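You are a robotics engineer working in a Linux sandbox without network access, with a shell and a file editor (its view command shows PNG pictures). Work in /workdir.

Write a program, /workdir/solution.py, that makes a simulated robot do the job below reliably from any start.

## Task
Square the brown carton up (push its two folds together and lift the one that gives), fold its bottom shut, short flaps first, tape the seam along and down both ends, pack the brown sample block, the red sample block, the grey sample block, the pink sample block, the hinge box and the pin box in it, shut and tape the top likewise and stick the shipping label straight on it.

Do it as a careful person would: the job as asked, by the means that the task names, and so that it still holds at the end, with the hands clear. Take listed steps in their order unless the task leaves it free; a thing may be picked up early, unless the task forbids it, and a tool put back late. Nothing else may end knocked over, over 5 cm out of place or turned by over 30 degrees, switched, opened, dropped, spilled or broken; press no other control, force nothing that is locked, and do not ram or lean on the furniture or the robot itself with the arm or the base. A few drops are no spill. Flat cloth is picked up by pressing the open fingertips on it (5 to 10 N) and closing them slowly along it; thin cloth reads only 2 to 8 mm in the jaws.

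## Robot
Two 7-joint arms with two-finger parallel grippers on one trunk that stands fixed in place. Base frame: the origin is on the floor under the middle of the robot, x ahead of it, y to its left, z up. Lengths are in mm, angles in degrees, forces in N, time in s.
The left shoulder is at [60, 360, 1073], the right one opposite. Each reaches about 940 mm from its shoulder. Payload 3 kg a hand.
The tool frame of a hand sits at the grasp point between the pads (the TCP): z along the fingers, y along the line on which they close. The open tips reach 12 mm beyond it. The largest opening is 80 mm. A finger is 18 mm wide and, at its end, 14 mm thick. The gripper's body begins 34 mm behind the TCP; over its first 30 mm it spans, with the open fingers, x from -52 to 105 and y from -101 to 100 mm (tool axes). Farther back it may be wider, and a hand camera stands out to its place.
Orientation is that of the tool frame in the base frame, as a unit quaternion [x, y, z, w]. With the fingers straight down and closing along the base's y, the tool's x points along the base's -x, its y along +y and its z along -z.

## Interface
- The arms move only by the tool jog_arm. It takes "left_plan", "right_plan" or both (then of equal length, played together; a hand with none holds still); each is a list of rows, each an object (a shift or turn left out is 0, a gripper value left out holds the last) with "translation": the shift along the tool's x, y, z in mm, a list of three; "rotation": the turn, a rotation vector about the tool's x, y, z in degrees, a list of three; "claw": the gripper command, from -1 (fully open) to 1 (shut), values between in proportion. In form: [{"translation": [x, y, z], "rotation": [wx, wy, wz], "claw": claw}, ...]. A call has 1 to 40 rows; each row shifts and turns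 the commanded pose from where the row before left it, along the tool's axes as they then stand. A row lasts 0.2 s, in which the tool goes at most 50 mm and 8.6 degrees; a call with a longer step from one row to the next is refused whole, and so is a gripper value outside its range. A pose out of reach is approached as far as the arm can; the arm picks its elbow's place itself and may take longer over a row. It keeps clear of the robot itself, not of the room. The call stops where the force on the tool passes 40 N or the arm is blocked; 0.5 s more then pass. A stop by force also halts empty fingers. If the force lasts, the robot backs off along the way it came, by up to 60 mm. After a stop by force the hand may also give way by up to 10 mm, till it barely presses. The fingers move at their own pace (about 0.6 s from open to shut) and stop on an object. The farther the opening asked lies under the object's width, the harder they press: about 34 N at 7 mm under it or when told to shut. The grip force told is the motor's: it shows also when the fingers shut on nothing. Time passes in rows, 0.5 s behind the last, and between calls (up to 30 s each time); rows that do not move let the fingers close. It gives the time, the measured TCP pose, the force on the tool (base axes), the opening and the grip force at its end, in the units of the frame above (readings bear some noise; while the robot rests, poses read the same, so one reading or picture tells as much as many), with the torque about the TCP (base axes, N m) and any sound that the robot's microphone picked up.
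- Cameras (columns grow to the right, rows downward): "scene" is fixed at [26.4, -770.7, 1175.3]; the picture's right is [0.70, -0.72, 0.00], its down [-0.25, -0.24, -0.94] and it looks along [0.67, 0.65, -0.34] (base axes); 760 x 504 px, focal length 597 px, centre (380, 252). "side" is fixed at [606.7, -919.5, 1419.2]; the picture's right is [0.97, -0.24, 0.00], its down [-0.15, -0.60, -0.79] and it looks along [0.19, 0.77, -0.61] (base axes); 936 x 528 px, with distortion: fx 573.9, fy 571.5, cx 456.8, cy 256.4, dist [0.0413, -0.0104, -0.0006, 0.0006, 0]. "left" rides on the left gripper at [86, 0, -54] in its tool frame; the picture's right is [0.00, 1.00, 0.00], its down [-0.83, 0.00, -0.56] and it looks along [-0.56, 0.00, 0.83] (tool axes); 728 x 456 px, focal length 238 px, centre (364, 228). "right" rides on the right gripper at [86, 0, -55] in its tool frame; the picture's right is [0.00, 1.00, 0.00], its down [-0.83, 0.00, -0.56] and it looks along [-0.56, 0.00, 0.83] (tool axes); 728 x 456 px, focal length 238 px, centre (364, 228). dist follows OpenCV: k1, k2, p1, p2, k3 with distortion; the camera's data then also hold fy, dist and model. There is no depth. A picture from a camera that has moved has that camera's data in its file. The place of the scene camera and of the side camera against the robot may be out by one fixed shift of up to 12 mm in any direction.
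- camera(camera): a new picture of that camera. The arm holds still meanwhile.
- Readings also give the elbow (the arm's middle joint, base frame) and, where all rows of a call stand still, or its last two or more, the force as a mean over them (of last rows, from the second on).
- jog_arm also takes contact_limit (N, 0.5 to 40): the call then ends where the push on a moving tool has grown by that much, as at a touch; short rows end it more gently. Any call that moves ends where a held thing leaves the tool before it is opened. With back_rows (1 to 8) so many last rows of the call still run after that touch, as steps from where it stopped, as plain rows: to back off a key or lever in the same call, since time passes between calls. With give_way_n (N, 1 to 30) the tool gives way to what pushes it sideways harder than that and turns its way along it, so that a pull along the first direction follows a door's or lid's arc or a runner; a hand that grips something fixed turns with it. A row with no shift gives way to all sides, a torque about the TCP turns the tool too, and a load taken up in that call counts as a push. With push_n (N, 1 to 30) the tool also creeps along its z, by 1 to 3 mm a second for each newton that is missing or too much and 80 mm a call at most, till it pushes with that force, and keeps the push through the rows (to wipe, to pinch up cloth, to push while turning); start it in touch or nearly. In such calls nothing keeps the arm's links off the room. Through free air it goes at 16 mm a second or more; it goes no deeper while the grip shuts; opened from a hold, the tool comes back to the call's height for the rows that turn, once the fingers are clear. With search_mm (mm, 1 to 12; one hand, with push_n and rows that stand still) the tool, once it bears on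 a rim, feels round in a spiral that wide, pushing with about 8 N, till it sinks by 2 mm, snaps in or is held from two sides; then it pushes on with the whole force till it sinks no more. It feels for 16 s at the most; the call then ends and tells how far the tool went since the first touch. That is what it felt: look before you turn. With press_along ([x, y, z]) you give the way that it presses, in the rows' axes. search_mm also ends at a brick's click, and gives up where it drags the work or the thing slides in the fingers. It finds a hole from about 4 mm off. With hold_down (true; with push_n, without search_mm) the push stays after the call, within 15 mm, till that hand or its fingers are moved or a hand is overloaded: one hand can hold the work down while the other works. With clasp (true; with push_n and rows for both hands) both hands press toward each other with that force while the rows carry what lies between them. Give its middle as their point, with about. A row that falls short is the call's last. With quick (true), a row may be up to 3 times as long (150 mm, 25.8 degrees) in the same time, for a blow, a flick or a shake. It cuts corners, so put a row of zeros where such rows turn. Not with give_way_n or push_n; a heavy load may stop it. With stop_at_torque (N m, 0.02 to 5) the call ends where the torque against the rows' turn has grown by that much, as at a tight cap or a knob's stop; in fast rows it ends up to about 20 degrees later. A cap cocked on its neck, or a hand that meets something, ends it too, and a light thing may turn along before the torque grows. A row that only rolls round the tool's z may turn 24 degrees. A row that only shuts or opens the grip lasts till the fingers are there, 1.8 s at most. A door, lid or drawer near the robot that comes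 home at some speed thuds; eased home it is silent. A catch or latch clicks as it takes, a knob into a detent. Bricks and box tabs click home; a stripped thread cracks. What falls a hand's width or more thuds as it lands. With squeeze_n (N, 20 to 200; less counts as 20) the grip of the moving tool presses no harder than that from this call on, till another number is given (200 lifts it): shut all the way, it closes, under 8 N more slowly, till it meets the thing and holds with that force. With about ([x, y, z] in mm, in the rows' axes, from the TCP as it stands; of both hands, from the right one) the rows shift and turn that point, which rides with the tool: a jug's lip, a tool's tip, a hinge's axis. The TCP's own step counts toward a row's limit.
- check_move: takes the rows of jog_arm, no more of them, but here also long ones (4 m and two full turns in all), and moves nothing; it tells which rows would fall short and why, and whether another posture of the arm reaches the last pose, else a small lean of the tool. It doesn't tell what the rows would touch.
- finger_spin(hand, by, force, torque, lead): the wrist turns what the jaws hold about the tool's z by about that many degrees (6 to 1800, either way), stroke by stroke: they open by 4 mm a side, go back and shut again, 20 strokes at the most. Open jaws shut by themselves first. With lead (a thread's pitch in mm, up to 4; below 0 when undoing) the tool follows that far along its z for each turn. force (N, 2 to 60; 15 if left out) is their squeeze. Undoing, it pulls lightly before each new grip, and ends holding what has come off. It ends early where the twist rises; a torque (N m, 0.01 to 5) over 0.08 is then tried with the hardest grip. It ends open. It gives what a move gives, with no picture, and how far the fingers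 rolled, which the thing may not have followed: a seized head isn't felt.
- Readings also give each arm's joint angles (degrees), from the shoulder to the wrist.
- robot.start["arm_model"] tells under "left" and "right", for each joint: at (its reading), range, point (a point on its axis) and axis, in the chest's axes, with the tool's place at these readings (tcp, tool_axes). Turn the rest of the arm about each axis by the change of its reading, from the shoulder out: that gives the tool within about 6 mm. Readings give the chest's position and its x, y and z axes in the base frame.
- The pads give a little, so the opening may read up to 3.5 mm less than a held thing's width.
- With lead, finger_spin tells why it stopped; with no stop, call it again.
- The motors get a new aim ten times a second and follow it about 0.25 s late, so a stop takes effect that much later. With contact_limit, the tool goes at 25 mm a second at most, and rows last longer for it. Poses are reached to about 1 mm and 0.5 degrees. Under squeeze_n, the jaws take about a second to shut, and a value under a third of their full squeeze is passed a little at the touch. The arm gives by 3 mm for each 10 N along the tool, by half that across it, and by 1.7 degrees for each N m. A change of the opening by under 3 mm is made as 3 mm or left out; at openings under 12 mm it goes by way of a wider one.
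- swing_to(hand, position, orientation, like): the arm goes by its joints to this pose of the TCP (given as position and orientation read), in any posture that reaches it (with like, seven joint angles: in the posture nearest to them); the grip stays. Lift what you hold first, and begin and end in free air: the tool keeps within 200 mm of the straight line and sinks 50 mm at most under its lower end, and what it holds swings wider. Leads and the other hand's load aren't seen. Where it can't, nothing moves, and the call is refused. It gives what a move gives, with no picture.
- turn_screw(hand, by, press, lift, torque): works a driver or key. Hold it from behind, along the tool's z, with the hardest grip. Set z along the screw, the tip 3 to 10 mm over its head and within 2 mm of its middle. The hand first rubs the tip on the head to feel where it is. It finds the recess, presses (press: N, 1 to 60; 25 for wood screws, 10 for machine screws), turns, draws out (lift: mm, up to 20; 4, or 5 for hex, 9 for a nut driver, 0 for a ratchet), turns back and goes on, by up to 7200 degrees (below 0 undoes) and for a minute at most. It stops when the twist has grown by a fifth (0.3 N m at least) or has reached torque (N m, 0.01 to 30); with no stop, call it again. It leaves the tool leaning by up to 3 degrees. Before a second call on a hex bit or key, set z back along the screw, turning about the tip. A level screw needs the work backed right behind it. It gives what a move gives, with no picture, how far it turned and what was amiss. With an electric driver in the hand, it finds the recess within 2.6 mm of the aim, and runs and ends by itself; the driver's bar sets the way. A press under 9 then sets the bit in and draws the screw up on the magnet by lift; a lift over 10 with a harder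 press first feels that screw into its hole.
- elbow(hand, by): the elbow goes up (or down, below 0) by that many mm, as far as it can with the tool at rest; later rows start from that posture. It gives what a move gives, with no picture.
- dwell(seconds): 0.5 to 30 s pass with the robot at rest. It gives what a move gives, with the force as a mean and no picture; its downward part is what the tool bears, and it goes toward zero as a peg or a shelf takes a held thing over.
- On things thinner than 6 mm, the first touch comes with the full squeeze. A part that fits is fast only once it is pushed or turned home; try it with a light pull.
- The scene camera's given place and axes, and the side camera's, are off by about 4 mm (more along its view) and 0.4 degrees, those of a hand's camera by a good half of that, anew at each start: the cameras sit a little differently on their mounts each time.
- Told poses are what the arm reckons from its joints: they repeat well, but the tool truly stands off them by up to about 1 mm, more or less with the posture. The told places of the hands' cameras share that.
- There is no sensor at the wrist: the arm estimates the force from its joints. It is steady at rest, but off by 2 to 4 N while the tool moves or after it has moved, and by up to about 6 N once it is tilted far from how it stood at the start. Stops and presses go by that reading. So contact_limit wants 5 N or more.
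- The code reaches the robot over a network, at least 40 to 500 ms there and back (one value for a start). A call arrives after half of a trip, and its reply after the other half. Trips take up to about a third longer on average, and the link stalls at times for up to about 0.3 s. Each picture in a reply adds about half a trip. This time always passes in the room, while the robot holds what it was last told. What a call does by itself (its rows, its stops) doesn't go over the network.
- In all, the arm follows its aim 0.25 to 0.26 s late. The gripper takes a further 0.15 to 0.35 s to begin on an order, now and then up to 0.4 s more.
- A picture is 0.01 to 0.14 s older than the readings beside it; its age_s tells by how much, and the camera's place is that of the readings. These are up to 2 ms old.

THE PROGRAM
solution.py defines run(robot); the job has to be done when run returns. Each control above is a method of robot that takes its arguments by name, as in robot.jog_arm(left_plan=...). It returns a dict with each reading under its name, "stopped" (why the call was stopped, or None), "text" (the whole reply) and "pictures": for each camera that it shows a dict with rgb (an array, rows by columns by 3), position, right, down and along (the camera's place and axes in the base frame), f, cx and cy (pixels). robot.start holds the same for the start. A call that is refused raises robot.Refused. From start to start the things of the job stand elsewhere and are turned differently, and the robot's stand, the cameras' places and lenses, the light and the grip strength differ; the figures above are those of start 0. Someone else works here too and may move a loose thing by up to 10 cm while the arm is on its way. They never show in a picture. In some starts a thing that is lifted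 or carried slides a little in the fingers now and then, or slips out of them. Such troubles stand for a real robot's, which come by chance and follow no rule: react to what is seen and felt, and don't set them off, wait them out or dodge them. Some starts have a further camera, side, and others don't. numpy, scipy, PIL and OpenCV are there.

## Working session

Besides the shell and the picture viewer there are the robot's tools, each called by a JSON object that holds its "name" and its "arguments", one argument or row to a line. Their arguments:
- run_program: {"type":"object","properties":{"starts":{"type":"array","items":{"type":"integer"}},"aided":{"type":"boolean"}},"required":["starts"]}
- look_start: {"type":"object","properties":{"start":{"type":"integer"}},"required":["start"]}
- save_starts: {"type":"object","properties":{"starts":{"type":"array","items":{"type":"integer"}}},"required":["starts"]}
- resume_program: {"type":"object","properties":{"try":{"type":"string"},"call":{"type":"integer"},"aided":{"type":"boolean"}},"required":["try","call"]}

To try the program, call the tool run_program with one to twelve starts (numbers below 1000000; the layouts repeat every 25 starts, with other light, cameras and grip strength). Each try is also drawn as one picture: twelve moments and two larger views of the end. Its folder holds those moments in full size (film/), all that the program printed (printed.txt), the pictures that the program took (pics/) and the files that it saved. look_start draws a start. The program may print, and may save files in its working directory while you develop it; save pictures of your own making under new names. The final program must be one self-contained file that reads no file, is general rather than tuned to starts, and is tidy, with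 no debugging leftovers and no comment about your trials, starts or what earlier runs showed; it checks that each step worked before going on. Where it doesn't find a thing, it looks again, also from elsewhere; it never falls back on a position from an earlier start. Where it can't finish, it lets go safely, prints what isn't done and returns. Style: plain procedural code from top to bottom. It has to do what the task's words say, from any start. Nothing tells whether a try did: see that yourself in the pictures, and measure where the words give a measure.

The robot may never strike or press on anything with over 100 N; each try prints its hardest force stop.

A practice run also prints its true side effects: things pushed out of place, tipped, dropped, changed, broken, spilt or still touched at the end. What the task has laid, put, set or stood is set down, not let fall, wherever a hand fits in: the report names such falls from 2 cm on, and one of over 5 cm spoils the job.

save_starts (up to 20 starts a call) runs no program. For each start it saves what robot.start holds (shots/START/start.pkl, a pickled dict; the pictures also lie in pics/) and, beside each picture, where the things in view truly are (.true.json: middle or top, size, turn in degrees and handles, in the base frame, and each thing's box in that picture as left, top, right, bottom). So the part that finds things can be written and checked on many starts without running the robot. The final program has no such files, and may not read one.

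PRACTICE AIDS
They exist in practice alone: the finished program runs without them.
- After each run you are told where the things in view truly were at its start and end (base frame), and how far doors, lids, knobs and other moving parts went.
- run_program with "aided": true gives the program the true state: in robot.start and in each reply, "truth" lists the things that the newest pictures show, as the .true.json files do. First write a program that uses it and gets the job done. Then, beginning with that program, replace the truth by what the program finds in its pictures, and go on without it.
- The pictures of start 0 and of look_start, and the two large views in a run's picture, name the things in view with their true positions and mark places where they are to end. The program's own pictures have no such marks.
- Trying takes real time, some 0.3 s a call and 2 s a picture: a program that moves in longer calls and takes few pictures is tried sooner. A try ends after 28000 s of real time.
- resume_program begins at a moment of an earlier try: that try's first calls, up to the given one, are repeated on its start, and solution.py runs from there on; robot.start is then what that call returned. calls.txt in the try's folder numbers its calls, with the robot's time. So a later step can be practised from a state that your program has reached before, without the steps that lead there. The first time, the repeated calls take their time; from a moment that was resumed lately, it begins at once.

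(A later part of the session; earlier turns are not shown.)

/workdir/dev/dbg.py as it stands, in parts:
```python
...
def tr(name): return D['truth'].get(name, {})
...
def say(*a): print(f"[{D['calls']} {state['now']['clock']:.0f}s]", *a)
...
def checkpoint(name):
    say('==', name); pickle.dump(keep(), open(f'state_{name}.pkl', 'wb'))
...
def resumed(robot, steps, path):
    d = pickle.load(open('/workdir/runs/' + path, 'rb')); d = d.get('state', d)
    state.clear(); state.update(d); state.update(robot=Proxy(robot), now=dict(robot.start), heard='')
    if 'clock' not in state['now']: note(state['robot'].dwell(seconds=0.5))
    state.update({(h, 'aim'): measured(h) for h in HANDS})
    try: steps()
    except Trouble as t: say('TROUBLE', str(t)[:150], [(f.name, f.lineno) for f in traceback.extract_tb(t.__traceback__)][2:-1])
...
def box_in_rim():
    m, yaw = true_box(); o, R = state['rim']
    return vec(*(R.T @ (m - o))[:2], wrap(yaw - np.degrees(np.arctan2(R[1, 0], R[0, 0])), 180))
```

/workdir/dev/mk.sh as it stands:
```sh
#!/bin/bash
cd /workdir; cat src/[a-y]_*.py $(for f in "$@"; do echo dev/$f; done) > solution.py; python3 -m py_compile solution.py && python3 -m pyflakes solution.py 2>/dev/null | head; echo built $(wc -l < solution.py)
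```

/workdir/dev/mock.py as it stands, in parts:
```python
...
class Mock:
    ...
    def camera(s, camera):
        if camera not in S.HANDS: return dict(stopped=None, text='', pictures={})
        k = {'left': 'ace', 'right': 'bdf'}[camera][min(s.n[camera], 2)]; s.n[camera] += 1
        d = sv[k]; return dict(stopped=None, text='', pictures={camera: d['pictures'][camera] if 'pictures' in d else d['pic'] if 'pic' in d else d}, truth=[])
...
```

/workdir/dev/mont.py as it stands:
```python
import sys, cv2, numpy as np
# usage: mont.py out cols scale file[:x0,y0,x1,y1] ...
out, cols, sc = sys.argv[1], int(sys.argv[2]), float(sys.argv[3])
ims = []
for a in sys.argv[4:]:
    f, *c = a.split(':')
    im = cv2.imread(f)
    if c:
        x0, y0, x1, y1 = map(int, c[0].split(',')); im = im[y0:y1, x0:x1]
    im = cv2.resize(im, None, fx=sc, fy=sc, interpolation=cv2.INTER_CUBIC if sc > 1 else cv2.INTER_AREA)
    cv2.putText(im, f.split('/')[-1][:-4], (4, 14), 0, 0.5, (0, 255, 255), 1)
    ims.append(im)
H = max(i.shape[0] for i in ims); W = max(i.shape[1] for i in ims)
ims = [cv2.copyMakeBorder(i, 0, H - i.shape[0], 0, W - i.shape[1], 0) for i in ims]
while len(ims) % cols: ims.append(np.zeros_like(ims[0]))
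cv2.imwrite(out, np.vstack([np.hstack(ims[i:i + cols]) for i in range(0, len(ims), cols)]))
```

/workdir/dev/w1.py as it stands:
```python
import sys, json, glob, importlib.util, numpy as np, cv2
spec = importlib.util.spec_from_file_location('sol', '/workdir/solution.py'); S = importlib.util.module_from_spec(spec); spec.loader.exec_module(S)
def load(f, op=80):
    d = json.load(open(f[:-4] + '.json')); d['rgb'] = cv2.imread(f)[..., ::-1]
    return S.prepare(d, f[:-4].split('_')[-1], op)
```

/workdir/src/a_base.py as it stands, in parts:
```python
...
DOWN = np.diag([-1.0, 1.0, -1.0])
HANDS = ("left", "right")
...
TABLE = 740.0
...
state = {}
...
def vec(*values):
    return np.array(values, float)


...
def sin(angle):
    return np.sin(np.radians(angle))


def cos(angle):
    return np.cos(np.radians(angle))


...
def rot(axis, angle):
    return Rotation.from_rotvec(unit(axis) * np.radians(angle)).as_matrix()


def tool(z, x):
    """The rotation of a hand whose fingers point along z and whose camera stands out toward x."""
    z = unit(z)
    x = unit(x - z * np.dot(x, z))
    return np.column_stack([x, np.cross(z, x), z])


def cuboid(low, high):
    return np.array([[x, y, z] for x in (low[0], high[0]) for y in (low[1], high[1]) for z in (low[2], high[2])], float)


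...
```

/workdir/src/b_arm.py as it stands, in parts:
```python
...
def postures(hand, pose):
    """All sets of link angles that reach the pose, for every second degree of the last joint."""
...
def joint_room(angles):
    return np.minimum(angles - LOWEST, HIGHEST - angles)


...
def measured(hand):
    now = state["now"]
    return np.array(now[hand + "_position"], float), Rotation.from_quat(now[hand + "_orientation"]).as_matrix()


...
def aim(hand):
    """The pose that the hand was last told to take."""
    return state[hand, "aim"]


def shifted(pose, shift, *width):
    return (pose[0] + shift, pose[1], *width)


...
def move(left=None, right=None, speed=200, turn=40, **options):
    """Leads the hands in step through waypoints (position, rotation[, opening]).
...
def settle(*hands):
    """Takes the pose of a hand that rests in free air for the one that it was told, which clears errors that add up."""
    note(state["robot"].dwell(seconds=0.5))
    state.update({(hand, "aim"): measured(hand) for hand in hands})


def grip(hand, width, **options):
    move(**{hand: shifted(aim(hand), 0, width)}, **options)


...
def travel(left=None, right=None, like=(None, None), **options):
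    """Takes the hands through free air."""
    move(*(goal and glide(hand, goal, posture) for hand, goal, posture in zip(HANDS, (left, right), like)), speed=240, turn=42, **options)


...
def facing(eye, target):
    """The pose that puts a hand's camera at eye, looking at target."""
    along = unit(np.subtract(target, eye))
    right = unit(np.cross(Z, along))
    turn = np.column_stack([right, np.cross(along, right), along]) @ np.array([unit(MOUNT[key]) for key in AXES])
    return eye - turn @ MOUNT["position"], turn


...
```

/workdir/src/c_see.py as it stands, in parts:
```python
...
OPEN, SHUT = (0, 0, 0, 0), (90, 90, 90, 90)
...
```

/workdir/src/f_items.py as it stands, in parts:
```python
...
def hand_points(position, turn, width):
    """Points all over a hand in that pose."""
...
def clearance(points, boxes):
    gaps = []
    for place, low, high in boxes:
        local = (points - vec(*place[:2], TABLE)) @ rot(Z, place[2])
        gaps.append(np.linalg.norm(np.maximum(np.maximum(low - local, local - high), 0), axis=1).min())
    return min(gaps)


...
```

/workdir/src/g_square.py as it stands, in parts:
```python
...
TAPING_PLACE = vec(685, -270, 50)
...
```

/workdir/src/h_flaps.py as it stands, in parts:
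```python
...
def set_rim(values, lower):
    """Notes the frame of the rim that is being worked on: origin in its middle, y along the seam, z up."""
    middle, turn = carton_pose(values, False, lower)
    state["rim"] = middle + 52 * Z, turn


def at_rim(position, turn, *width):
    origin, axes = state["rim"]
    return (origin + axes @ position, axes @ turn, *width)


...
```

{"name": "resume_program", "arguments": {
  "try": "053_start5",
  "call": 144,
  "aided": true
}}

```text
start 5: the program ran to its end; ended at 313 s after 28 calls; force stops 0; side effects: sp label is still touched; picture: runs/059_start5/film.png
truly, at the start (base frame, mm): brown carton middle [737.0, -156.0, 742.0], turned -99.0 degrees; sample block middle [624.0, 94.0, 751.0], turned -86.0 degrees; brown carton inside top [693.0, -149.0, 828.0], turned -99.0 degrees; sample block middle [572.0, 218.0, 751.0], turned 78.0 degrees; sample block middle [877.0, 221.0, 751.0], turned -134.0 degrees; sample block middle [748.0, 270.0, 751.0], turned 76.0 degrees; hinge box middle [737.0, 92.0, 756.0], turned 106.0 degrees; pin box middle [665.0, 251.0, 756.0], turned -68.0 degrees; shipping label middle [907.0, 81.0, 815.0], turned -111.0 degrees; brown carton back bottom flap middle [618.0, -310.0, 752.0], turned to 0.0 degrees (shut 90.0, open 0.0); brown carton front bottom flap middle [644.0, -142.0, 742.0], turned to 0.0 degrees (shut 90.0, open 0.0); brown carton left bottom flap middle [653.0, -108.0, 749.0], turned to 0.0 degrees (shut 90.0, open 0.0); brown carton back wall middle [711.0, -324.0, 752.0], turned to 178.0 degrees (shut 90.0, open 0.0); brown carton right bottom flap middle [617.0, -345.0, 745.0], turned to -0.0 degrees (shut 90.0, open 0.0); brown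 carton left wall middle [742.0, -121.0, 749.0], turned to 2.0 degrees (shut 90.0, open 0.0); brown carton right wall middle [706.0, -359.0, 745.0], turned to 2.0 degrees (shut 90.0, open 0.0)
truly, at the end (base frame, mm): brown carton middle [621.0, -327.0, 876.0], turned -40.0 degrees; sample block middle [624.0, 94.0, 751.0], turned -86.0 degrees; sample block middle [572.0, 218.0, 751.0], turned 78.0 degrees; sample block middle [877.0, 221.0, 751.0], turned -134.0 degrees; sample block middle [748.0, 270.0, 751.0], turned 76.0 degrees; hinge box middle [737.0, 92.0, 756.0], turned 106.0 degrees; pin box middle [665.0, 251.0, 756.0], turned -68.0 degrees; shipping label middle [835.0, 109.0, 939.0], turned -111.0 degrees; brown carton back wall middle [738.0, -199.0, 876.0], turned to 92.3 degrees (shut 90.0, open 0.0); brown carton back bottom flap middle [710.0, -232.0, 927.0], turned to 90.3 degrees (shut 90.0, open 0.0); label feeder middle [931.0, 72.0, 777.0], turned -111.0 degrees; brown carton back top flap middle [737.0, -200.0, 783.0], turned to 1.7 degrees (shut 90.0, open 0.0); brown carton right bottom flap middle [740.0, -312.0, 922.0], turned to 91.1 degrees (shut 90.0, open 0.0); brown carton left wall middle [586.0, -184.0, 876.0], turned to 87.7 degrees (shut 90.0, open 0.0); brown carton front bottom flap middle [649.0, -294.0, 927.0], turned to 90.3 degrees (shut 90.0, open 0.0); brown carton right wall middle [772.0, -341.0, 876.0], turned to 87.7 degrees (shut 90.0, open 0.0)
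truly, parts that move: brown carton back bottom flap turns from 90 (shut) to 0 (open) degrees: 0 at the start, 0 to 90.3 on the way, 90.3 at the end; brown carton front bottom flap turns from 90 (shut) to 0 (open) degrees: 0 at the start, 0 to 90.3 on the way, 90.3 at the end; brown carton left bottom flap turns from 90 (shut) to 0 (open) degrees: 0 at the start, 0 to 91.3 on the way, 91.3 at the end; brown carton back wall turns from 90 (shut) to 0 (open) degrees: 178 at the start, 92.3 to 178 on the way, 92.3 at the end; brown carton right bottom flap turns from 90 (shut) to 0 (open) degrees: -0 at the start, -0 to 91.1 on the way, 91.1 at the end; brown carton left wall turns from 90 (shut) to 0 (open) degrees: 2 at the start, 2 to 87.7 on the way, 87.7 at the end; brown carton right wall turns from 90 (shut) to 0 (open) degrees: 2 at the start, 2 to 87.7 on the way, 87.7 at the end; brown carton left top flap turns from 90 (shut) to 0 (open) degrees: -0.2 at the start, -0.2 to -0.2 on the way, -0.2 at the end
[6 297s] start [907.0, 81.0, 815.0] [76.0, 114.0, 0.0] -111.0 0 tcp [865.5  97.  822.4] [0.0, -1.2, -1.3] 40.0 [] [931.0, 72.0, 777.0]
[9 299s] hook [908.0, 81.0, 822.0] [76.0, 114.0, 0.0] -111.0 6 tcp [868.7  95.2 833.3] [0.3, -0.8, -2.0] 26.3 [] [931.0, 72.0, 777.0]
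[13 301s] shut [900.0, 85.0, 841.0] [76.0, 114.0, 0.0] -111.0 45 tcp [865.8  96.8 836.4] [7.5, -2.0, 7.5] 0.4 [] [931.0, 72.0, 777.0]
[16 303s] pull0 [902.0, 83.0, 832.0] [76.0, 114.0, 0.0] -111.0 11 tcp [858.3  99.  843.8] [0.3, -1.4, -1.5] 0.4 [] [931.0, 72.0, 777.0]
[19 305s] pull1 [892.0, 87.0, 844.0] [76.0, 114.0, 0.0] -111.0 31 tcp [851.6 102.2 868.5] [0.9, -0.2, -0.4] 0.4 [] [931.0, 72.0, 777.0]
[22 307s] pull2 [869.0, 96.0, 859.0] [76.0, 114.0, 0.0] -111.0 52 tcp [839.4 106.2 898.3] [1.3, -1.8, 1.3] 0.4 [] [931.0, 72.0, 777.0]
[25 310s] pull3 [854.0, 102.0, 898.0] [76.0, 114.0, 0.0] -111.0 55 tcp [826.5 111.8 938.8] [-0.4, -0.8, 1.2] 0.4 [] [931.0, 72.0, 777.0]
[28 313s] pull4 [835.0, 109.0, 939.0] [76.0, 114.0, 0.0] -111.0 55 tcp [807.2 118.9 978.6] [0.1, -1.1, 0.6] 0.4 [] [931.0, 72.0, 777.0]
[28 313s] == label
```

```bash
cd /workdir/runs/059_start5/pics && ls *.png | tr '\n' ' ' && python3 ../../../dev/mont.py /workdir/tmp/m.png 4 1.0 $(ls *right.png | tail -8 | sed 's/$/:210,40,530,300/')
```

```text
182_right.png 187_right.png 188_left.png 190_right.png 191_left.png 194_right.png 195_left.png 197_right.png 198_left.png 201_right.png 202_left.png 204_right.png 205_left.png 207_right.png 208_left.png 210_right.png 211_left.png 
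```

View /workdir/tmp/m.png

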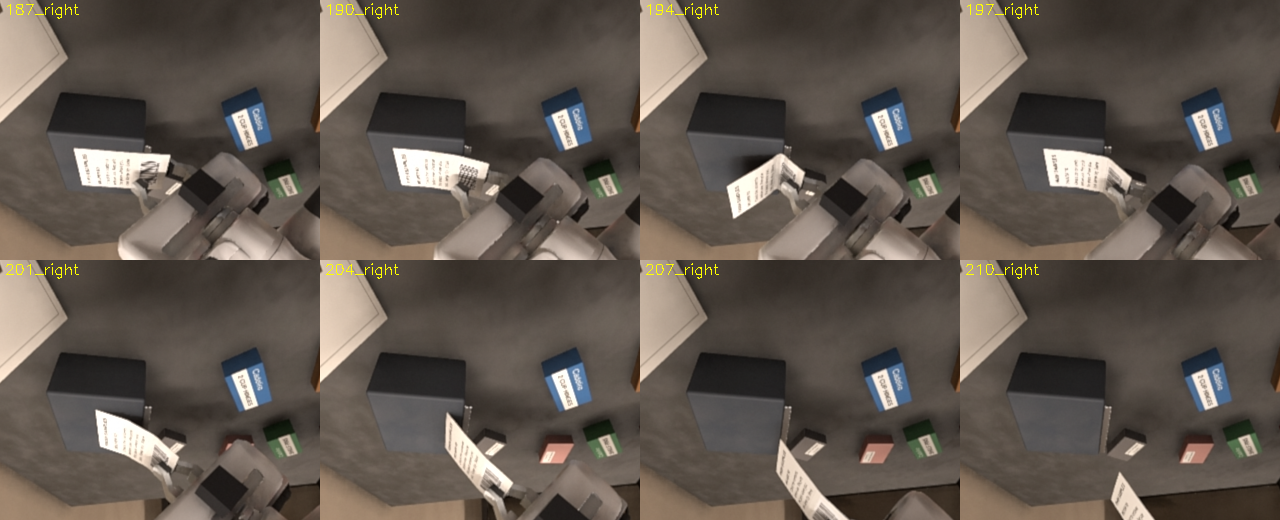

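```bash
cd /workdir
cat > src/l_label.py <<'E'


# ---------------------------------------------------------------- labelling

LABEL_PITCH = 45


def label_pinch(values, lift, width, gap=0):
    """The hand whose lower finger is gap mm under the label's free end, when that is lifted by lift."""
    turn = rot(Z, values[2])
    along, normal = vec(cos(LABEL_PITCH), 0, -sin(LABEL_PITCH)), vec(sin(LABEL_PITCH), 0, cos(LABEL_PITCH))
    end = vec(-57 + 0.25 * lift, 0, 75 + lift)
    return vec(*values[:2], TABLE) + turn @ (end + 3 * along + (width / 2 - gap) * normal), turn @ tool(along, Y), width


def label_pose(y, z, pitch, width=0):
    return at_rim(vec(-40, y, z), tool(vec(0, -cos(pitch), -sin(pitch)), X), width)
E
cat > dev/x1.py <<'E'

def lab(tag):
    r = state['robot'].camera(camera='right'); t = tr('shipping label'); n = state['now']; o, R = state['rim']
    say(tag, R.T @ (np.array(t.get('centre')) - o), t.get('yaw'), t.get('tilt'), t.get('foot_top_z'), 'tcp', R.T @ (measured('left')[0] - o), n['left_ft_force'], n['left_opening'], state['heard'].split()); state['heard'] = ''
def steps():
    set_rim(state['v'], OPEN)
    v = state['label']; back = rot(Z, v[2]) @ -X
    start = label_pinch(v, 0, 40, 8)
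    travel(left=shifted(start, 40 * back + 130 * Z, 40), right=facing(vec(800, -150, 1010), start[0] + 20 * Z))
    move(left=shifted(start, 40 * back + 25 * Z)); settle('left')
    move(left=start, speed=40)
    move(left=[label_pinch(v, b, w) for b, w in ((0, 40), (10, 36), (20, 26), (27, 12), (30, 0))], speed=20); grip('left', 0); lab('shut')
    hold = aim('left')
    move(left=[shifted(hold, 15 * back + 50 * Z), shifted(hold, 60 * back + 220 * Z)], speed=80)
    travel(right=facing(at_rim(vec(-200, -110, 110), DOWN)[0], at_rim(vec(-40, -10, 10), DOWN)[0]))
    travel(left=label_pose(5, 125, 45)); settle('left'); lab('above')
    for y, z, a in ((5, 90, 45), (12, 80, 45), (28, 58, 45), (38, 38, 47), (41, 26, 50)):
        move(left=label_pose(y, z, a), speed=25); lab(f'lay{z}')
    checkpoint('laid')
    move(left=label_pose(41, 32, 50, 12)); lab('open')
    move(left=label_pose(55, 40, 50, 12), speed=20); lab('back')
    move(left=label_pose(80, 70, 50, 12), speed=20); lab('back2')
def run(robot): resumed(robot, steps, '053_start5/state_taped.pkl')
E
bash dev/mk.sh dbg.py x1.py; cat > tmp/a.py <<'E'
exec(open('/workdir/dev/w1.py').read())
globals().update(vars(S))
import pickle
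st=pickle.load(open('/workdir/runs/053_start5/state_taped.pkl','rb')); v=st['v']; print(v); set_rim(v,OPEN)
for h,p in (('left',label_pose(5,125,45)),('left',label_pose(41,26,50)),('right',facing(at_rim(vec(-200, -110, 110), DOWN)[0], at_rim(vec(-40, -10, 10), DOWN)[0]))):
    f=postures(h,p); print(p[0].round(), f[joint_room(f).min(1).argmax()].round())
E
python3 tmp/a.py
```

```text
built 1347
[ 678.1 -263.1   48.5   88.6   41.    37.1   90.    87.2]
[ 648. -290. 1054.] [-49.  47.   2. -69.  10. 160.  30.]
[ 621. -266.  955.] [-35.  49. -15. -78.  41. 163.  10.]
[ 645. -386. 1031.] [  57.   32.  -78. -112.   60.  100.  -78.]
```

{"name": "resume_program", "arguments": {
  "try": "053_start5",
  "call": 144,
  "aided": true
}}

```text
start 5: the program ran to its end; ended at 327 s after 28 calls; force stops 0; side effects: sp label is still touched; picture: runs/060_start5/film.png
truly, at the start (base frame, mm): brown carton middle [737.0, -156.0, 742.0], turned -99.0 degrees; sample block middle [624.0, 94.0, 751.0], turned -86.0 degrees; brown carton inside top [693.0, -149.0, 828.0], turned -99.0 degrees; sample block middle [572.0, 218.0, 751.0], turned 78.0 degrees; sample block middle [877.0, 221.0, 751.0], turned -134.0 degrees; sample block middle [748.0, 270.0, 751.0], turned 76.0 degrees; hinge box middle [737.0, 92.0, 756.0], turned 106.0 degrees; pin box middle [665.0, 251.0, 756.0], turned -68.0 degrees; shipping label middle [907.0, 81.0, 815.0], turned -111.0 degrees; brown carton back bottom flap middle [618.0, -310.0, 752.0], turned to 0.0 degrees (shut 90.0, open 0.0); brown carton front bottom flap middle [644.0, -142.0, 742.0], turned to 0.0 degrees (shut 90.0, open 0.0); brown carton left bottom flap middle [653.0, -108.0, 749.0],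 turned to 0.0 degrees (shut 90.0, open 0.0); brown carton back wall middle [711.0, -324.0, 752.0], turned to 178.0 degrees (shut 90.0, open 0.0); brown carton right bottom flap middle [617.0, -345.0, 745.0], turned to -0.0 degrees (shut 90.0, open 0.0); brown carton left wall middle [742.0, -121.0, 749.0], turned to 2.0 degrees (shut 90.0, open 0.0); brown carton right wall middle [706.0, -359.0, 745.0], turned to 2.0 degrees (shut 90.0, open 0.0)
truly, at the end (base frame, mm): brown carton middle [552.0, -265.0, 876.0], turned -59.0 degrees; sample block middle [624.0, 94.0, 751.0], turned -86.0 degrees; brown carton inside top [626.0, -221.0, 921.0], turned -59.0 degrees; sample block middle [572.0, 218.0, 751.0], turned 78.0 degrees; sample block middle [877.0, 221.0, 751.0], turned -134.0 degrees; sample block middle [748.0, 270.0, 751.0], turned 76.0 degrees; hinge box middle [737.0, 92.0, 756.0], turned 106.0 degrees; pin box middle [665.0, 251.0, 756.0], turned -68.0 degrees; shipping label middle [607.0, -267.0, 964.0], turned -151.0 degrees; brown carton front bottom flap middle [589.0, -243.0, 927.0], turned to 90.2 degrees (shut 90.0, open 0.0); brown carton back bottom flap middle [667.0, -204.0, 927.0], turned to 90.3 degrees (shut 90.0, open 0.0); brown carton left bottom flap middle [586.0, -157.0, 923.0], turned to 91.1 degrees (shut 90.0, open 0.0); brown carton right bottom flap middle [669.0, -290.0, 923.0], turned to 91.0 degrees (shut 90.0, open 0.0); brown carton right wall middle [690.0, -328.0, 877.0], turned to 87.7 degrees (shut 90.0, open 0.0); brown carton left wall middle [565.0, -119.0, 877.0], turned to 87.7 degrees (shut 90.0, open 0.0); brown carton back wall middle [704.0, -181.0, 877.0], turned to 92.3 degrees (shut 90.0, open 0.0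)
truly, parts that move: brown carton back bottom flap turns from 90 (shut) to 0 (open) degrees: 0 at the start, 0 to 90.3 on the way, 90.3 at the end; brown carton front bottom flap turns from 90 (shut) to 0 (open) degrees: 0 at the start, 0 to 90.3 on the way, 90.2 at the end; brown carton left bottom flap turns from 90 (shut) to 0 (open) degrees: 0 at the start, 0 to 91.3 on the way, 91.1 at the end; brown carton back wall turns from 90 (shut) to 0 (open) degrees: 178 at the start, 92.3 to 178 on the way, 92.3 at the end; brown carton right bottom flap turns from 90 (shut) to 0 (open) degrees: -0 at the start, -0 to 91.1 on the way, 91 at the end; brown carton left wall turns from 90 (shut) to 0 (open) degrees: 2 at the start, 2 to 87.7 on the way, 87.7 at the end; brown carton right wall turns from 90 (shut) to 0 (open) degrees: 2 at the start, 2 to 87.7 on the way, 87.7 at the end; brown carton left top flap turns from 90 (shut) to 0 (open) degrees: -0.2 at the start, -0.2 to -0.2 on the way, -0.2 at the end
[7 300s] shut [411.4  54.4 -98. ] -111.0 6 [815.0, 846.0] tcp [393.  100.1 -85.5] [0.7, -1.3, -0.5] 0.3 []
[12 312s] above [-39.8 -25.7  81. ] -132.0 55 [965.0, 1056.0] tcp [-40.9   5.6 124.2] [0.7, -0.9, -1.7] 0.3 []
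[14 314s] lay90 [-39.1 -26.5  48. ] -132.0 55 [931.0, 1022.0] tcp [-40.1   4.7  90.4] [-0.3, -3.1, 0.4] 0.3 []
[16 315s] lay80 [-39.  -25.1  41. ] -132.0 48 [928.0, 1012.0] tcp [-40.3  11.3  80.1] [-1.0, -0.6, 0.1] 0.3 []
[18 317s] lay58 [-38.5 -16.6  30. ] -132.0 32 [928.0, 990.0] tcp [-39.8  27.5  58.4] [-0.9, -0.1, 1.2] 0.3 []
[20 319s] lay38 [-39.5  -9.5  20. ] -132.0 17 [929.0, 970.0] tcp [-39.9  38.1  38.2] [-0.5, -1.1, 0.8] 0.3 []
[22 320s] lay26 [-39.3  -6.6  14. ] -132.0 0 [929.0, 958.0] tcp [-40.4  40.9  26.5] [0.7, -1.7, 1.5] 0.3 []
[22 320s] == laid
[24 322s] open [-39.9  -4.5  15. ] -132.0 9 [929.0, 960.0] tcp [-40.3  41.1  31.7] [0.0, -1.8, -0.5] 12.3 []
[26 324s] back [-41.9   9.8  19. ] -135.0 28 [929.0, 968.0] tcp [-39.8  55.   39.8] [-0.6, -1.8, -1.3] 12.3 []
[28 326s] back2 [-50.   50.7  35. ] -151.0 80 [929.0, 999.0] tcp [-39.9  79.1  70.3] [-1.5, -2.2, -1.4] 12.3 []
```

```bash
cd /workdir/runs/060_start5/pics && python3 ../../../dev/mont.py /workdir/tmp/m.png 4 1.0 $(ls *right.png | tail -8 | sed 's/$/:210,60,530,320/')
```

```text
(no output)
```

View /workdir/tmp/m.png

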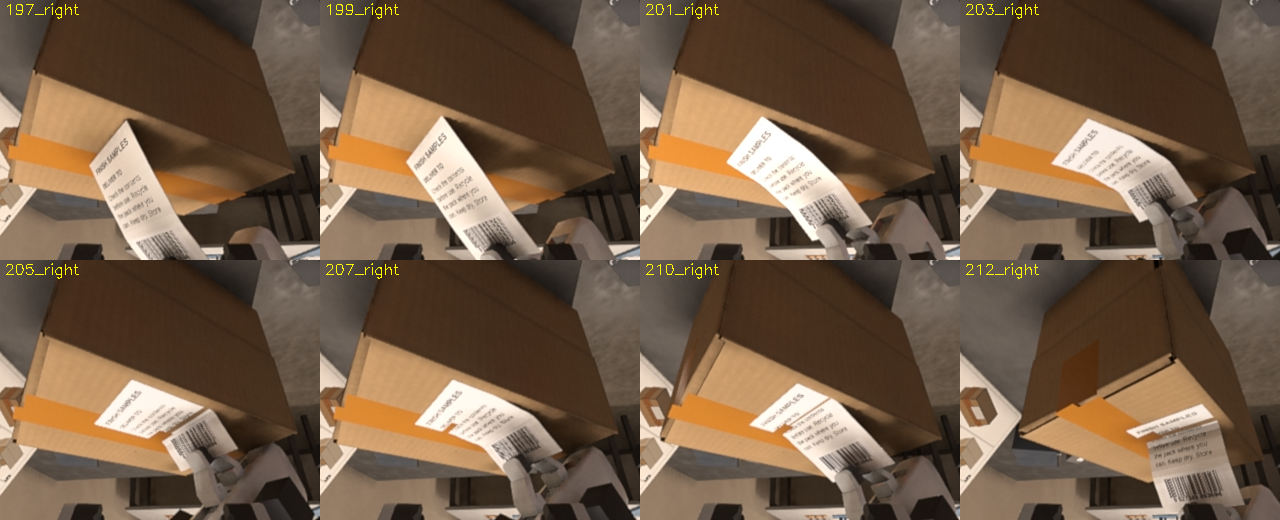

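```bash
cd /workdir
cat >> src/l_label.py <<'E'


def dab_pose(y, above):
    """The right hand's fingertips on the label, leaning away from the left hand."""
    return at_rim(vec(-40, y - 14, 15 + above), tool(vec(0, cos(62), -sin(62)), -Y), 24)
E
cat > dev/x1.py <<'E'

def lab(tag):
    state['robot'].camera(camera='right'); r = state['robot'].camera(camera='side'); t = tr('shipping label'); n = state['now']; o, R = state['rim']
    say(tag, R.T @ (np.array(t.get('centre')) - o), t.get('yaw'), t.get('tilt'), t.get('foot_top_z'), 'tcp', R.T @ (measured('left')[0] - o), R.T @ n['left_ft_force'], n['right_ft_force'], box_in_rim(), state['heard'].split()); state['heard'] = ''
def steps():
    set_rim(state['v'], OPEN)
    v = state['label']; back = rot(Z, v[2]) @ -X
    start = label_pinch(v, 0, 40, 8)
    travel(left=shifted(start, 40 * back + 130 * Z, 40), right=dab_pose(-130, 90))
    move(left=shifted(start, 40 * back + 25 * Z)); settle('left')
    move(left=start, speed=40)
    move(left=[label_pinch(v, b, w) for b, w in ((0, 40), (10, 36), (20, 26), (27, 12), (30, 0))], speed=20); grip('left', 0)
    hold = aim('left')
    move(left=[shifted(hold, 15 * back + 50 * Z), shifted(hold, 60 * back + 220 * Z)], speed=80)
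    travel(left=label_pose(5, 125, 45)); settle(*HANDS); lab('above')
    move(left=[label_pose(*s) for s in ((5, 90, 45), (12, 80, 45), (28, 58, 45), (38, 38, 47), (42, 28, 48))], speed=40)
    move(right=[dab_pose(-70, 20), dab_pose(-40, 8)], speed=60)
    move(right=dab_pose(-40, -4), speed=20); lab('pinned')
    checkpoint('laid')
    move(left=label_pose(42, 32, 48, 12))
    for y in (48, 54, 60, 68, 80):
        move(left=label_pose(y, 32, 48, 12), speed=15); lab(f'back{y}')
    move(left=label_pose(200, 140, 48, 12), speed=80); lab('gone')
    for y in range(-50, 51, 14):
        move(right=[shifted(aim('right'), 10 * Z), dab_pose(y, 7), dab_pose(y, -4)], speed=30); lab(f'dab{y}')
    move(right=dab_pose(-100, 90)); lab('end')
def run(robot): resumed(robot, steps, '053_start5/state_taped.pkl')
E
bash dev/mk.sh dbg.py x1.py; cat > tmp/a.py <<'E'
exec(open('/workdir/dev/w1.py').read())
globals().update(vars(S))
import pickle
st=pickle.load(open('/workdir/runs/053_start5/state_taped.pkl','rb')); v=st['v']
for low in (OPEN,SHUT):
  set_rim(v,low)
  for h,p in (('right',dab_pose(-130,90)),('right',dab_pose(-40,0)),('right',dab_pose(50,0))):
    f=postures(h,p); print(p[0].round(), f[joint_room(f).min(1).argmax()].round(), (hand_points(*p)[:,2].min()-state['rim'][0][2]).round(1))
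from scipy.spatial import cKDTree
print(cKDTree(hand_points(*label_pose(42,28,48))).query(hand_points(*dab_pose(-40,0)))[0].min())
tips=(cuboid((-9,-26,12),(9,26,12))@dab_pose(0,0)[1].T+dab_pose(0,0)[0]-state['rim'][0])@state['rim'][1]; print(tips.round(1))
E
python3 tmp/a.py
```

```text
built 1356
[ 759. -389. 1034.] [-14.  59.  18. -32.   2.  68. -94.] 86.6
[ 692. -329.  944.] [  -6.   36.    5.  -85.   15.   98. -100.] -3.4
[ 625. -269.  944.] [ -16.   25.   21. -104.   12.  108.  -94.] -3.4
[ 759. -389.  950.] [  -6.   54.   -1.  -51.   16.   82. -102.] 86.6
[ 692. -329.  860.] [  -2.   42.   -0.  -86.   18.  105. -104.] -3.4
[ 625. -269.  860.] [ -13.   33.   18. -106.   11.  117.  -96.] -3.4
36.498670438433415
[[-14.   -0.4   8.6]
 [-14.   -0.4   8.6]
 [-66.   -0.4   8.6]
 [-66.   -0.4   8.6]
 [-14.  -16.3   0.2]
 [-14.  -16.3   0.2]
 [-66.  -16.3   0.2]
 [-66.  -16.3   0.2]]
```

```bash
cd /workdir && python3 - <<'E'
p='/workdir/src/l_label.py'; s=open(p).read()
s=s[:s.index("def dab_pose")]+'''def dab_pose(y, above, pitch=80):
    """The right hand's fingertips on the label, leaning away from the left hand."""
    turn = tool(vec(0, cos(pitch), -sin(pitch)), -Y)
    return at_rim(vec(-40, y, above) - turn @ vec(9, 0, 12), turn, 24)
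'''
open(p,'w').write(s)
p='/workdir/dev/x1.py'; s=open(p).read()
s=s.replace("dab_pose(-130, 90))\n","dab_pose(-130, 70, 60))\n").replace("[dab_pose(-70, 20), dab_pose(-40, 8)]","[dab_pose(-70, 20, 60), dab_pose(-42, 8, 60)]").replace("dab_pose(-40, -4)","dab_pose(-42, -4, 60)")
open(p,'w').write(s)
E
bash dev/mk.sh dbg.py x1.py; sed -i 's/dab_pose(-130,90)/dab_pose(-130,70,60)/; s/dab_pose(-40,0)/dab_pose(-42,0,60)/g' tmp/a.py; python3 tmp/a.py | head -8
```

```text
built 1357
[ 748. -378. 1014.] [-20.  53.  27. -48.  -2.  76. -92.] 62.7
[ 682. -320.  944.] [  -6.   35.    6.  -86.   16.   97. -100.] -7.3
[ 609. -255.  942.] [ -58.   41.   73. -117.  -35.  118.  -60.] 0.0
[ 748. -378.  929.] [  -7.   53.    1.  -57.   16.   85. -102.] 62.7
[ 682. -320.  859.] [  -2.   41.    1.  -88.   19.  105. -104.] -7.3
[ 609. -255.  858.] [ -48.   43.   60. -118.  -38.  129.  -60.] 0.0
27.510438641188266
[[-14.   17.7   3.1]
```

{"name": "resume_program", "arguments": {
  "try": "053_start5",
  "call": 144,
  "aided": true
}}

```text
start 5: the program ran to its end; ended at 352 s after 62 calls; force stops 0; side effects: none; picture: runs/061_start5/film.png
truly, at the start (base frame, mm): brown carton middle [737.0, -156.0, 742.0], turned -99.0 degrees; sample block middle [624.0, 94.0, 751.0], turned -86.0 degrees; brown carton inside top [693.0, -149.0, 828.0], turned -99.0 degrees; sample block middle [572.0, 218.0, 751.0], turned 78.0 degrees; sample block middle [877.0, 221.0, 751.0], turned -134.0 degrees; sample block middle [748.0, 270.0, 751.0], turned 76.0 degrees; hinge box middle [737.0, 92.0, 756.0], turned 106.0 degrees; pin box middle [665.0, 251.0, 756.0], turned -68.0 degrees; shipping label middle [907.0, 81.0, 815.0], turned -111.0 degrees; brown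 carton back bottom flap middle [618.0, -310.0, 752.0], turned to 0.0 degrees (shut 90.0, open 0.0); brown carton front bottom flap middle [644.0, -142.0, 742.0], turned to 0.0 degrees (shut 90.0, open 0.0); brown carton left bottom flap middle [653.0, -108.0, 749.0], turned to 0.0 degrees (shut 90.0, open 0.0); brown carton back wall middle [711.0, -324.0, 752.0], turned to 178.0 degrees (shut 90.0, open 0.0); brown carton right bottom flap middle [617.0, -345.0, 745.0], turned to -0.0 degrees (shut 90.0, open 0.0); brown carton left wall middle [742.0, -121.0, 749.0], turned to 2.0 degrees (shut 90.0, open 0.0); brown carton right wall middle [706.0, -359.0, 745.0], turned to 2.0 degrees (shut 90.0, open 0.0)
truly, at the end (base frame, mm): brown carton middle [622.0, -325.0, 876.0], turned -40.0 degrees; sample block middle [624.0, 94.0, 751.0], turned -86.0 degrees; brown carton inside top [678.0, -258.0, 921.0], turned -40.0 degrees; sample block middle [572.0, 218.0, 751.0], turned 78.0 degrees; sample block middle [877.0, 221.0, 751.0], turned -134.0 degrees; sample block middle [748.0, 270.0, 751.0], turned 76.0 degrees; hinge box middle [737.0, 92.0, 756.0], turned 106.0 degrees; pin box middle [665.0, 251.0, 756.0], turned -68.0 degrees; shipping label middle [653.0, -290.0, 929.0], turned -131.0 degrees; brown carton right bottom flap middle [741.0, -310.0, 922.0], turned to 91.1 degrees (shut 90.0, open 0.0); brown carton front bottom flap middle [650.0, -292.0, 927.0], turned to 90.3 degrees (shut 90.0, open 0.0); brown carton back bottom flap middle [711.0, -229.0, 927.0], turned to 90.2 degrees (shut 90.0, open 0.0); brown carton right wall middle [773.0, -339.0, 876.0], turned to 87.7 degrees (shut 90.0, open 0.0); brown carton left bottom flap middle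 [619.0, -211.0, 922.0], turned to 91.3 degrees (shut 90.0, open 0.0); brown carton left wall middle [587.0, -182.0, 876.0], turned to 87.7 degrees (shut 90.0, open 0.0); brown carton back wall middle [739.0, -196.0, 876.0], turned to 92.3 degrees (shut 90.0, open 0.0)
truly, parts that move: brown carton back bottom flap turns from 90 (shut) to 0 (open) degrees: 0 at the start, 0 to 90.3 on the way, 90.2 at the end; brown carton front bottom flap turns from 90 (shut) to 0 (open) degrees: 0 at the start, 0 to 90.3 on the way, 90.3 at the end; brown carton left bottom flap turns from 90 (shut) to 0 (open) degrees: 0 at the start, 0 to 91.3 on the way, 91.3 at the end; brown carton back wall turns from 90 (shut) to 0 (open) degrees: 178 at the start, 92.3 to 178 on the way, 92.3 at the end; brown carton right bottom flap turns from 90 (shut) to 0 (open) degrees: -0 at the start, -0 to 91.1 on the way, 91.1 at the end; brown carton left wall turns from 90 (shut) to 0 (open) degrees: 2 at the start, 2 to 87.7 on the way, 87.7 at the end; brown carton right wall turns from 90 (shut) to 0 (open) degrees: 2 at the start, 2 to 87.7 on the way, 87.7 at the end; brown carton left top flap turns from 90 (shut) to 0 (open) degrees: -0.2 at the start, -0.2 to -0.2 on the way, -0.2 at the end
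[11 309s] above [-39.  -23.7  85. ] -132.0 55 [969.0, 1060.0] tcp [-40.2   5.4 125.5] [-1.1  0.2  0.4] [1.6, 2.1, -1.2] [1.1 2.7 1.5] []
[16 318s] pinned [-39.2  -3.8  16. ] -131.0 7 [928.0, 962.0] tcp [-39.7  41.6  28. ] [-0.6 -2.2 -0.3] [-1.2, 1.7, 11.8] [1.2 5.5 1.5] []
[16 318s] == laid
[20 320s] back48 [-39.  -1.  15.] -131.0 16 [928.0, 959.0] tcp [-40.6  46.9  32. ] [-1.8 -1.4  0.5] [1.8, 1.7, 9.4] [0.5 4.9 1.5] []
[23 322s] back54 [-38.9   0.4  12. ] -131.0 13 [928.0, 953.0] tcp [-40.1  53.8  31.8] [-1.4 -0.3  0.6] [2.3, 1.7, 8.4] [0.5 4.9 1.5] []
[26 323s] back60 [-38.9   0.4  10. ] -131.0 10 [928.0, 949.0] tcp [-39.9  59.   32. ] [-1.8 -2.   0.8] [1.7, 1.7, 9.4] [0.5 4.9 1.5] []
[29 324s] back68 [-38.8   1.8   1. ] -131.0 4 [928.0, 932.0] tcp [-40.3  67.3  31.8] [-0.7 -0.6  0.1] [1.8, 1.9, 9.4] [0.5 4.9 1.5] []
[32 326s] back80 [-38.8   1.8   1. ] -131.0 4 [928.0, 932.0] tcp [-40.2  79.6  31.8] [-1.7 -0.5 -0.2] [1.6, 1.5, 9.3] [0.5 4.9 1.5] []
[35 330s] gone [-38.8   1.8   1. ] -131.0 4 [928.0, 932.0] tcp [-40.2 199.6 140.1] [-1.  -3.1 -1.3] [1.3, 1.6, 9.5] [0.5 4.9 1.5] []
[38 332s] dab-50 [-38.1   2.5   0. ] -131.0 0 [928.0, 929.0] tcp [-40.1 199.3 139.8] [-1.9 -2.6 -1.2] [-2.5, 0.5, 9.0] [1.9 4.8 1.5] []
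[41 334s] dab-36 [-38.1   2.5   0. ] -131.0 0 [928.0, 929.0] tcp [-40.2 199.2 139.8] [-2.2 -2.9 -1.8] [-2.2, 3.0, 9.0] [1.9 4.8 1.5] []
[44 337s] dab-22 [-37.4   1.8   0. ] -131.0 0 [928.0, 929.0] tcp [-40.1 199.4 139.9] [-1.5 -2.2 -1.1] [-2.8, 2.2, 12.6] [2.6 5.5 1.5] []
[47 339s] dab-8 [-36.7   2.4   0. ] -131.0 0 [928.0, 929.0] tcp [-40.2 199.3 139.9] [-1.5 -2.4 -1. ] [-1.6, 0.2, 10.9] [2.6 5.5 1.5] []
[50 341s] dab6 [-36.7   2.4   0. ] -131.0 0 [928.0, 929.0] tcp [-40.2 199.2 139.8] [-1.4 -2.7 -1. ] [-3.0, 1.0, 10.6] [2.6 5.5 1.5] []
[53 344s] dab20 [-36.7   2.4   0. ] -131.0 0 [928.0, 929.0] tcp [-40.2 199.2 139.9] [-1.4 -2.3 -0.9] [-2.1, 1.4, 10.7] [2.6 5.5 1.5] []
[56 347s] dab34 [-36.7   2.4   0. ] -131.0 0 [928.0, 929.0] tcp [-40.2 199.2 139.9] [-1.6 -1.7 -1.5] [1.3, -0.8, 11.7] [2.6 5.5 1.5] []
[59 349s] dab48 [-36.7   2.4   0. ] -131.0 0 [928.0, 929.0] tcp [-40.1 199.4 140. ] [-1.5 -2.2 -2.2] [-2.5, 0.9, 12.7] [3.3 4.7 1.5] []
[62 351s] end [-36.7   1.    0. ] -131.0 0 [928.0, 929.0] tcp [-40.1 199.1 139.8] [-0.6 -2.2 -1.6] [0.3, 1.7, 0.0] [3.2 3.3 1.5] []
```

```bash
cd /workdir
cat > tmp/a.py <<'E'
exec(open('/workdir/dev/w1.py').read())
globals().update(vars(S))
np.set_printoptions(precision=0,suppress=True,linewidth=200)
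L=np.load('/workdir/tmp/labels.npy')
def room(h,p):
    f=postures(h,p); f=f[np.abs(f[:,2])<70] if len(f) else f
    return joint_room(f).min(1).max() if len(f) else -1
def pts(v,back):
    p=label_pinch(v,0,40,8); b=rot(Z,v[2])@-X
    return np.vstack([hand_points(p[0]+k*b+z*Z,p[1],40) for k,z in ((0,0),(back,5),(back,60))])
B=((-89,-124,0),(89,124,108))
for n,v in enumerate(L):
    c=clearance(pts(v,18),[(TAPING_PLACE,*B)])
    if c<40: print(n,v,round(c),[round(room(h,label_pinch(v,0,40,8))) for h in HANDS])
for place in ((685,-270,50),(640,-270,50),(640,-300,50),(630,-290,30),(620,-290,60),(640,-310,60),(650,-320,70),(660,-330,90),(630,-300,40)):
    o=[]
    for h in HANDS:
        set_rim(vec(*place[:2],place[2]+180*(h=='right'),90),SHUT); g=HANDS[h=='left']
        o.append([round(room(h,label_pose(*s))) for s in ((5,125,45),(42,28,48),(120,90,48))]+[round(room(g,dab_pose(*s))) for s in ((-100,60,60),(-42,0,60),(-50,0,80),(50,0,80))])
    print(place,[round(clearance(pts(L[n],18),[(vec(*place),*B)])) for n in (1,8,11,15)],o)
E
python3 tmp/a.py
```

```text
1 [ 891. -122.   26.] 0 [-1, 39]
(685, -270, 50) [0, 100, 99, 77] [[43, 41, 53, 50, 56, 65, 57], [46, 31, -1, 54, 41, -1, -1]]
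(640, -270, 50) [0, 127, 126, 106] [[49, 45, 51, 60, 62, 62, 48], [58, 47, -1, 56, 47, 40, -1]]
(640, -300, 50) [4, 149, 148, 129] [[45, 42, 54, 59, 62, 62, 48], [58, 47, -1, 56, 43, 32, -1]]
(630, -290, 30) [10, 113, 113, 95] [[49, 45, 46, 70, 63, 55, 47], [67, 57, 52, 57, 43, 32, -1]]
(620, -290, 60) [1, 166, 166, 138] [[47, 44, 58, 57, 60, 61, 45], [60, 49, -1, 59, 48, 41, -1]]
(640, -310, 60) [8, 174, 174, 144] [[40, 39, 56, 53, 57, 65, 48], [56, 43, -1, 57, 42, 31, -1]]
(650, -320, 70) [7, 180, 180, 152] [[-1, 30, 53, 45, 52, 60, 52], [51, 37, -1, 55, 39, -1, -1]]
(660, -330, 90) [0, 151, 151, 153] [[-1, -1, -1, -1, 42, 50, 56], [47, 27, -1, 46, 28, -1, -1]]
(630, -300, 40) [14, 136, 136, 121] [[46, 42, 49, 65, 66, 57, 46], [64, 53, 42, 55, 43, 32, -1]]
```

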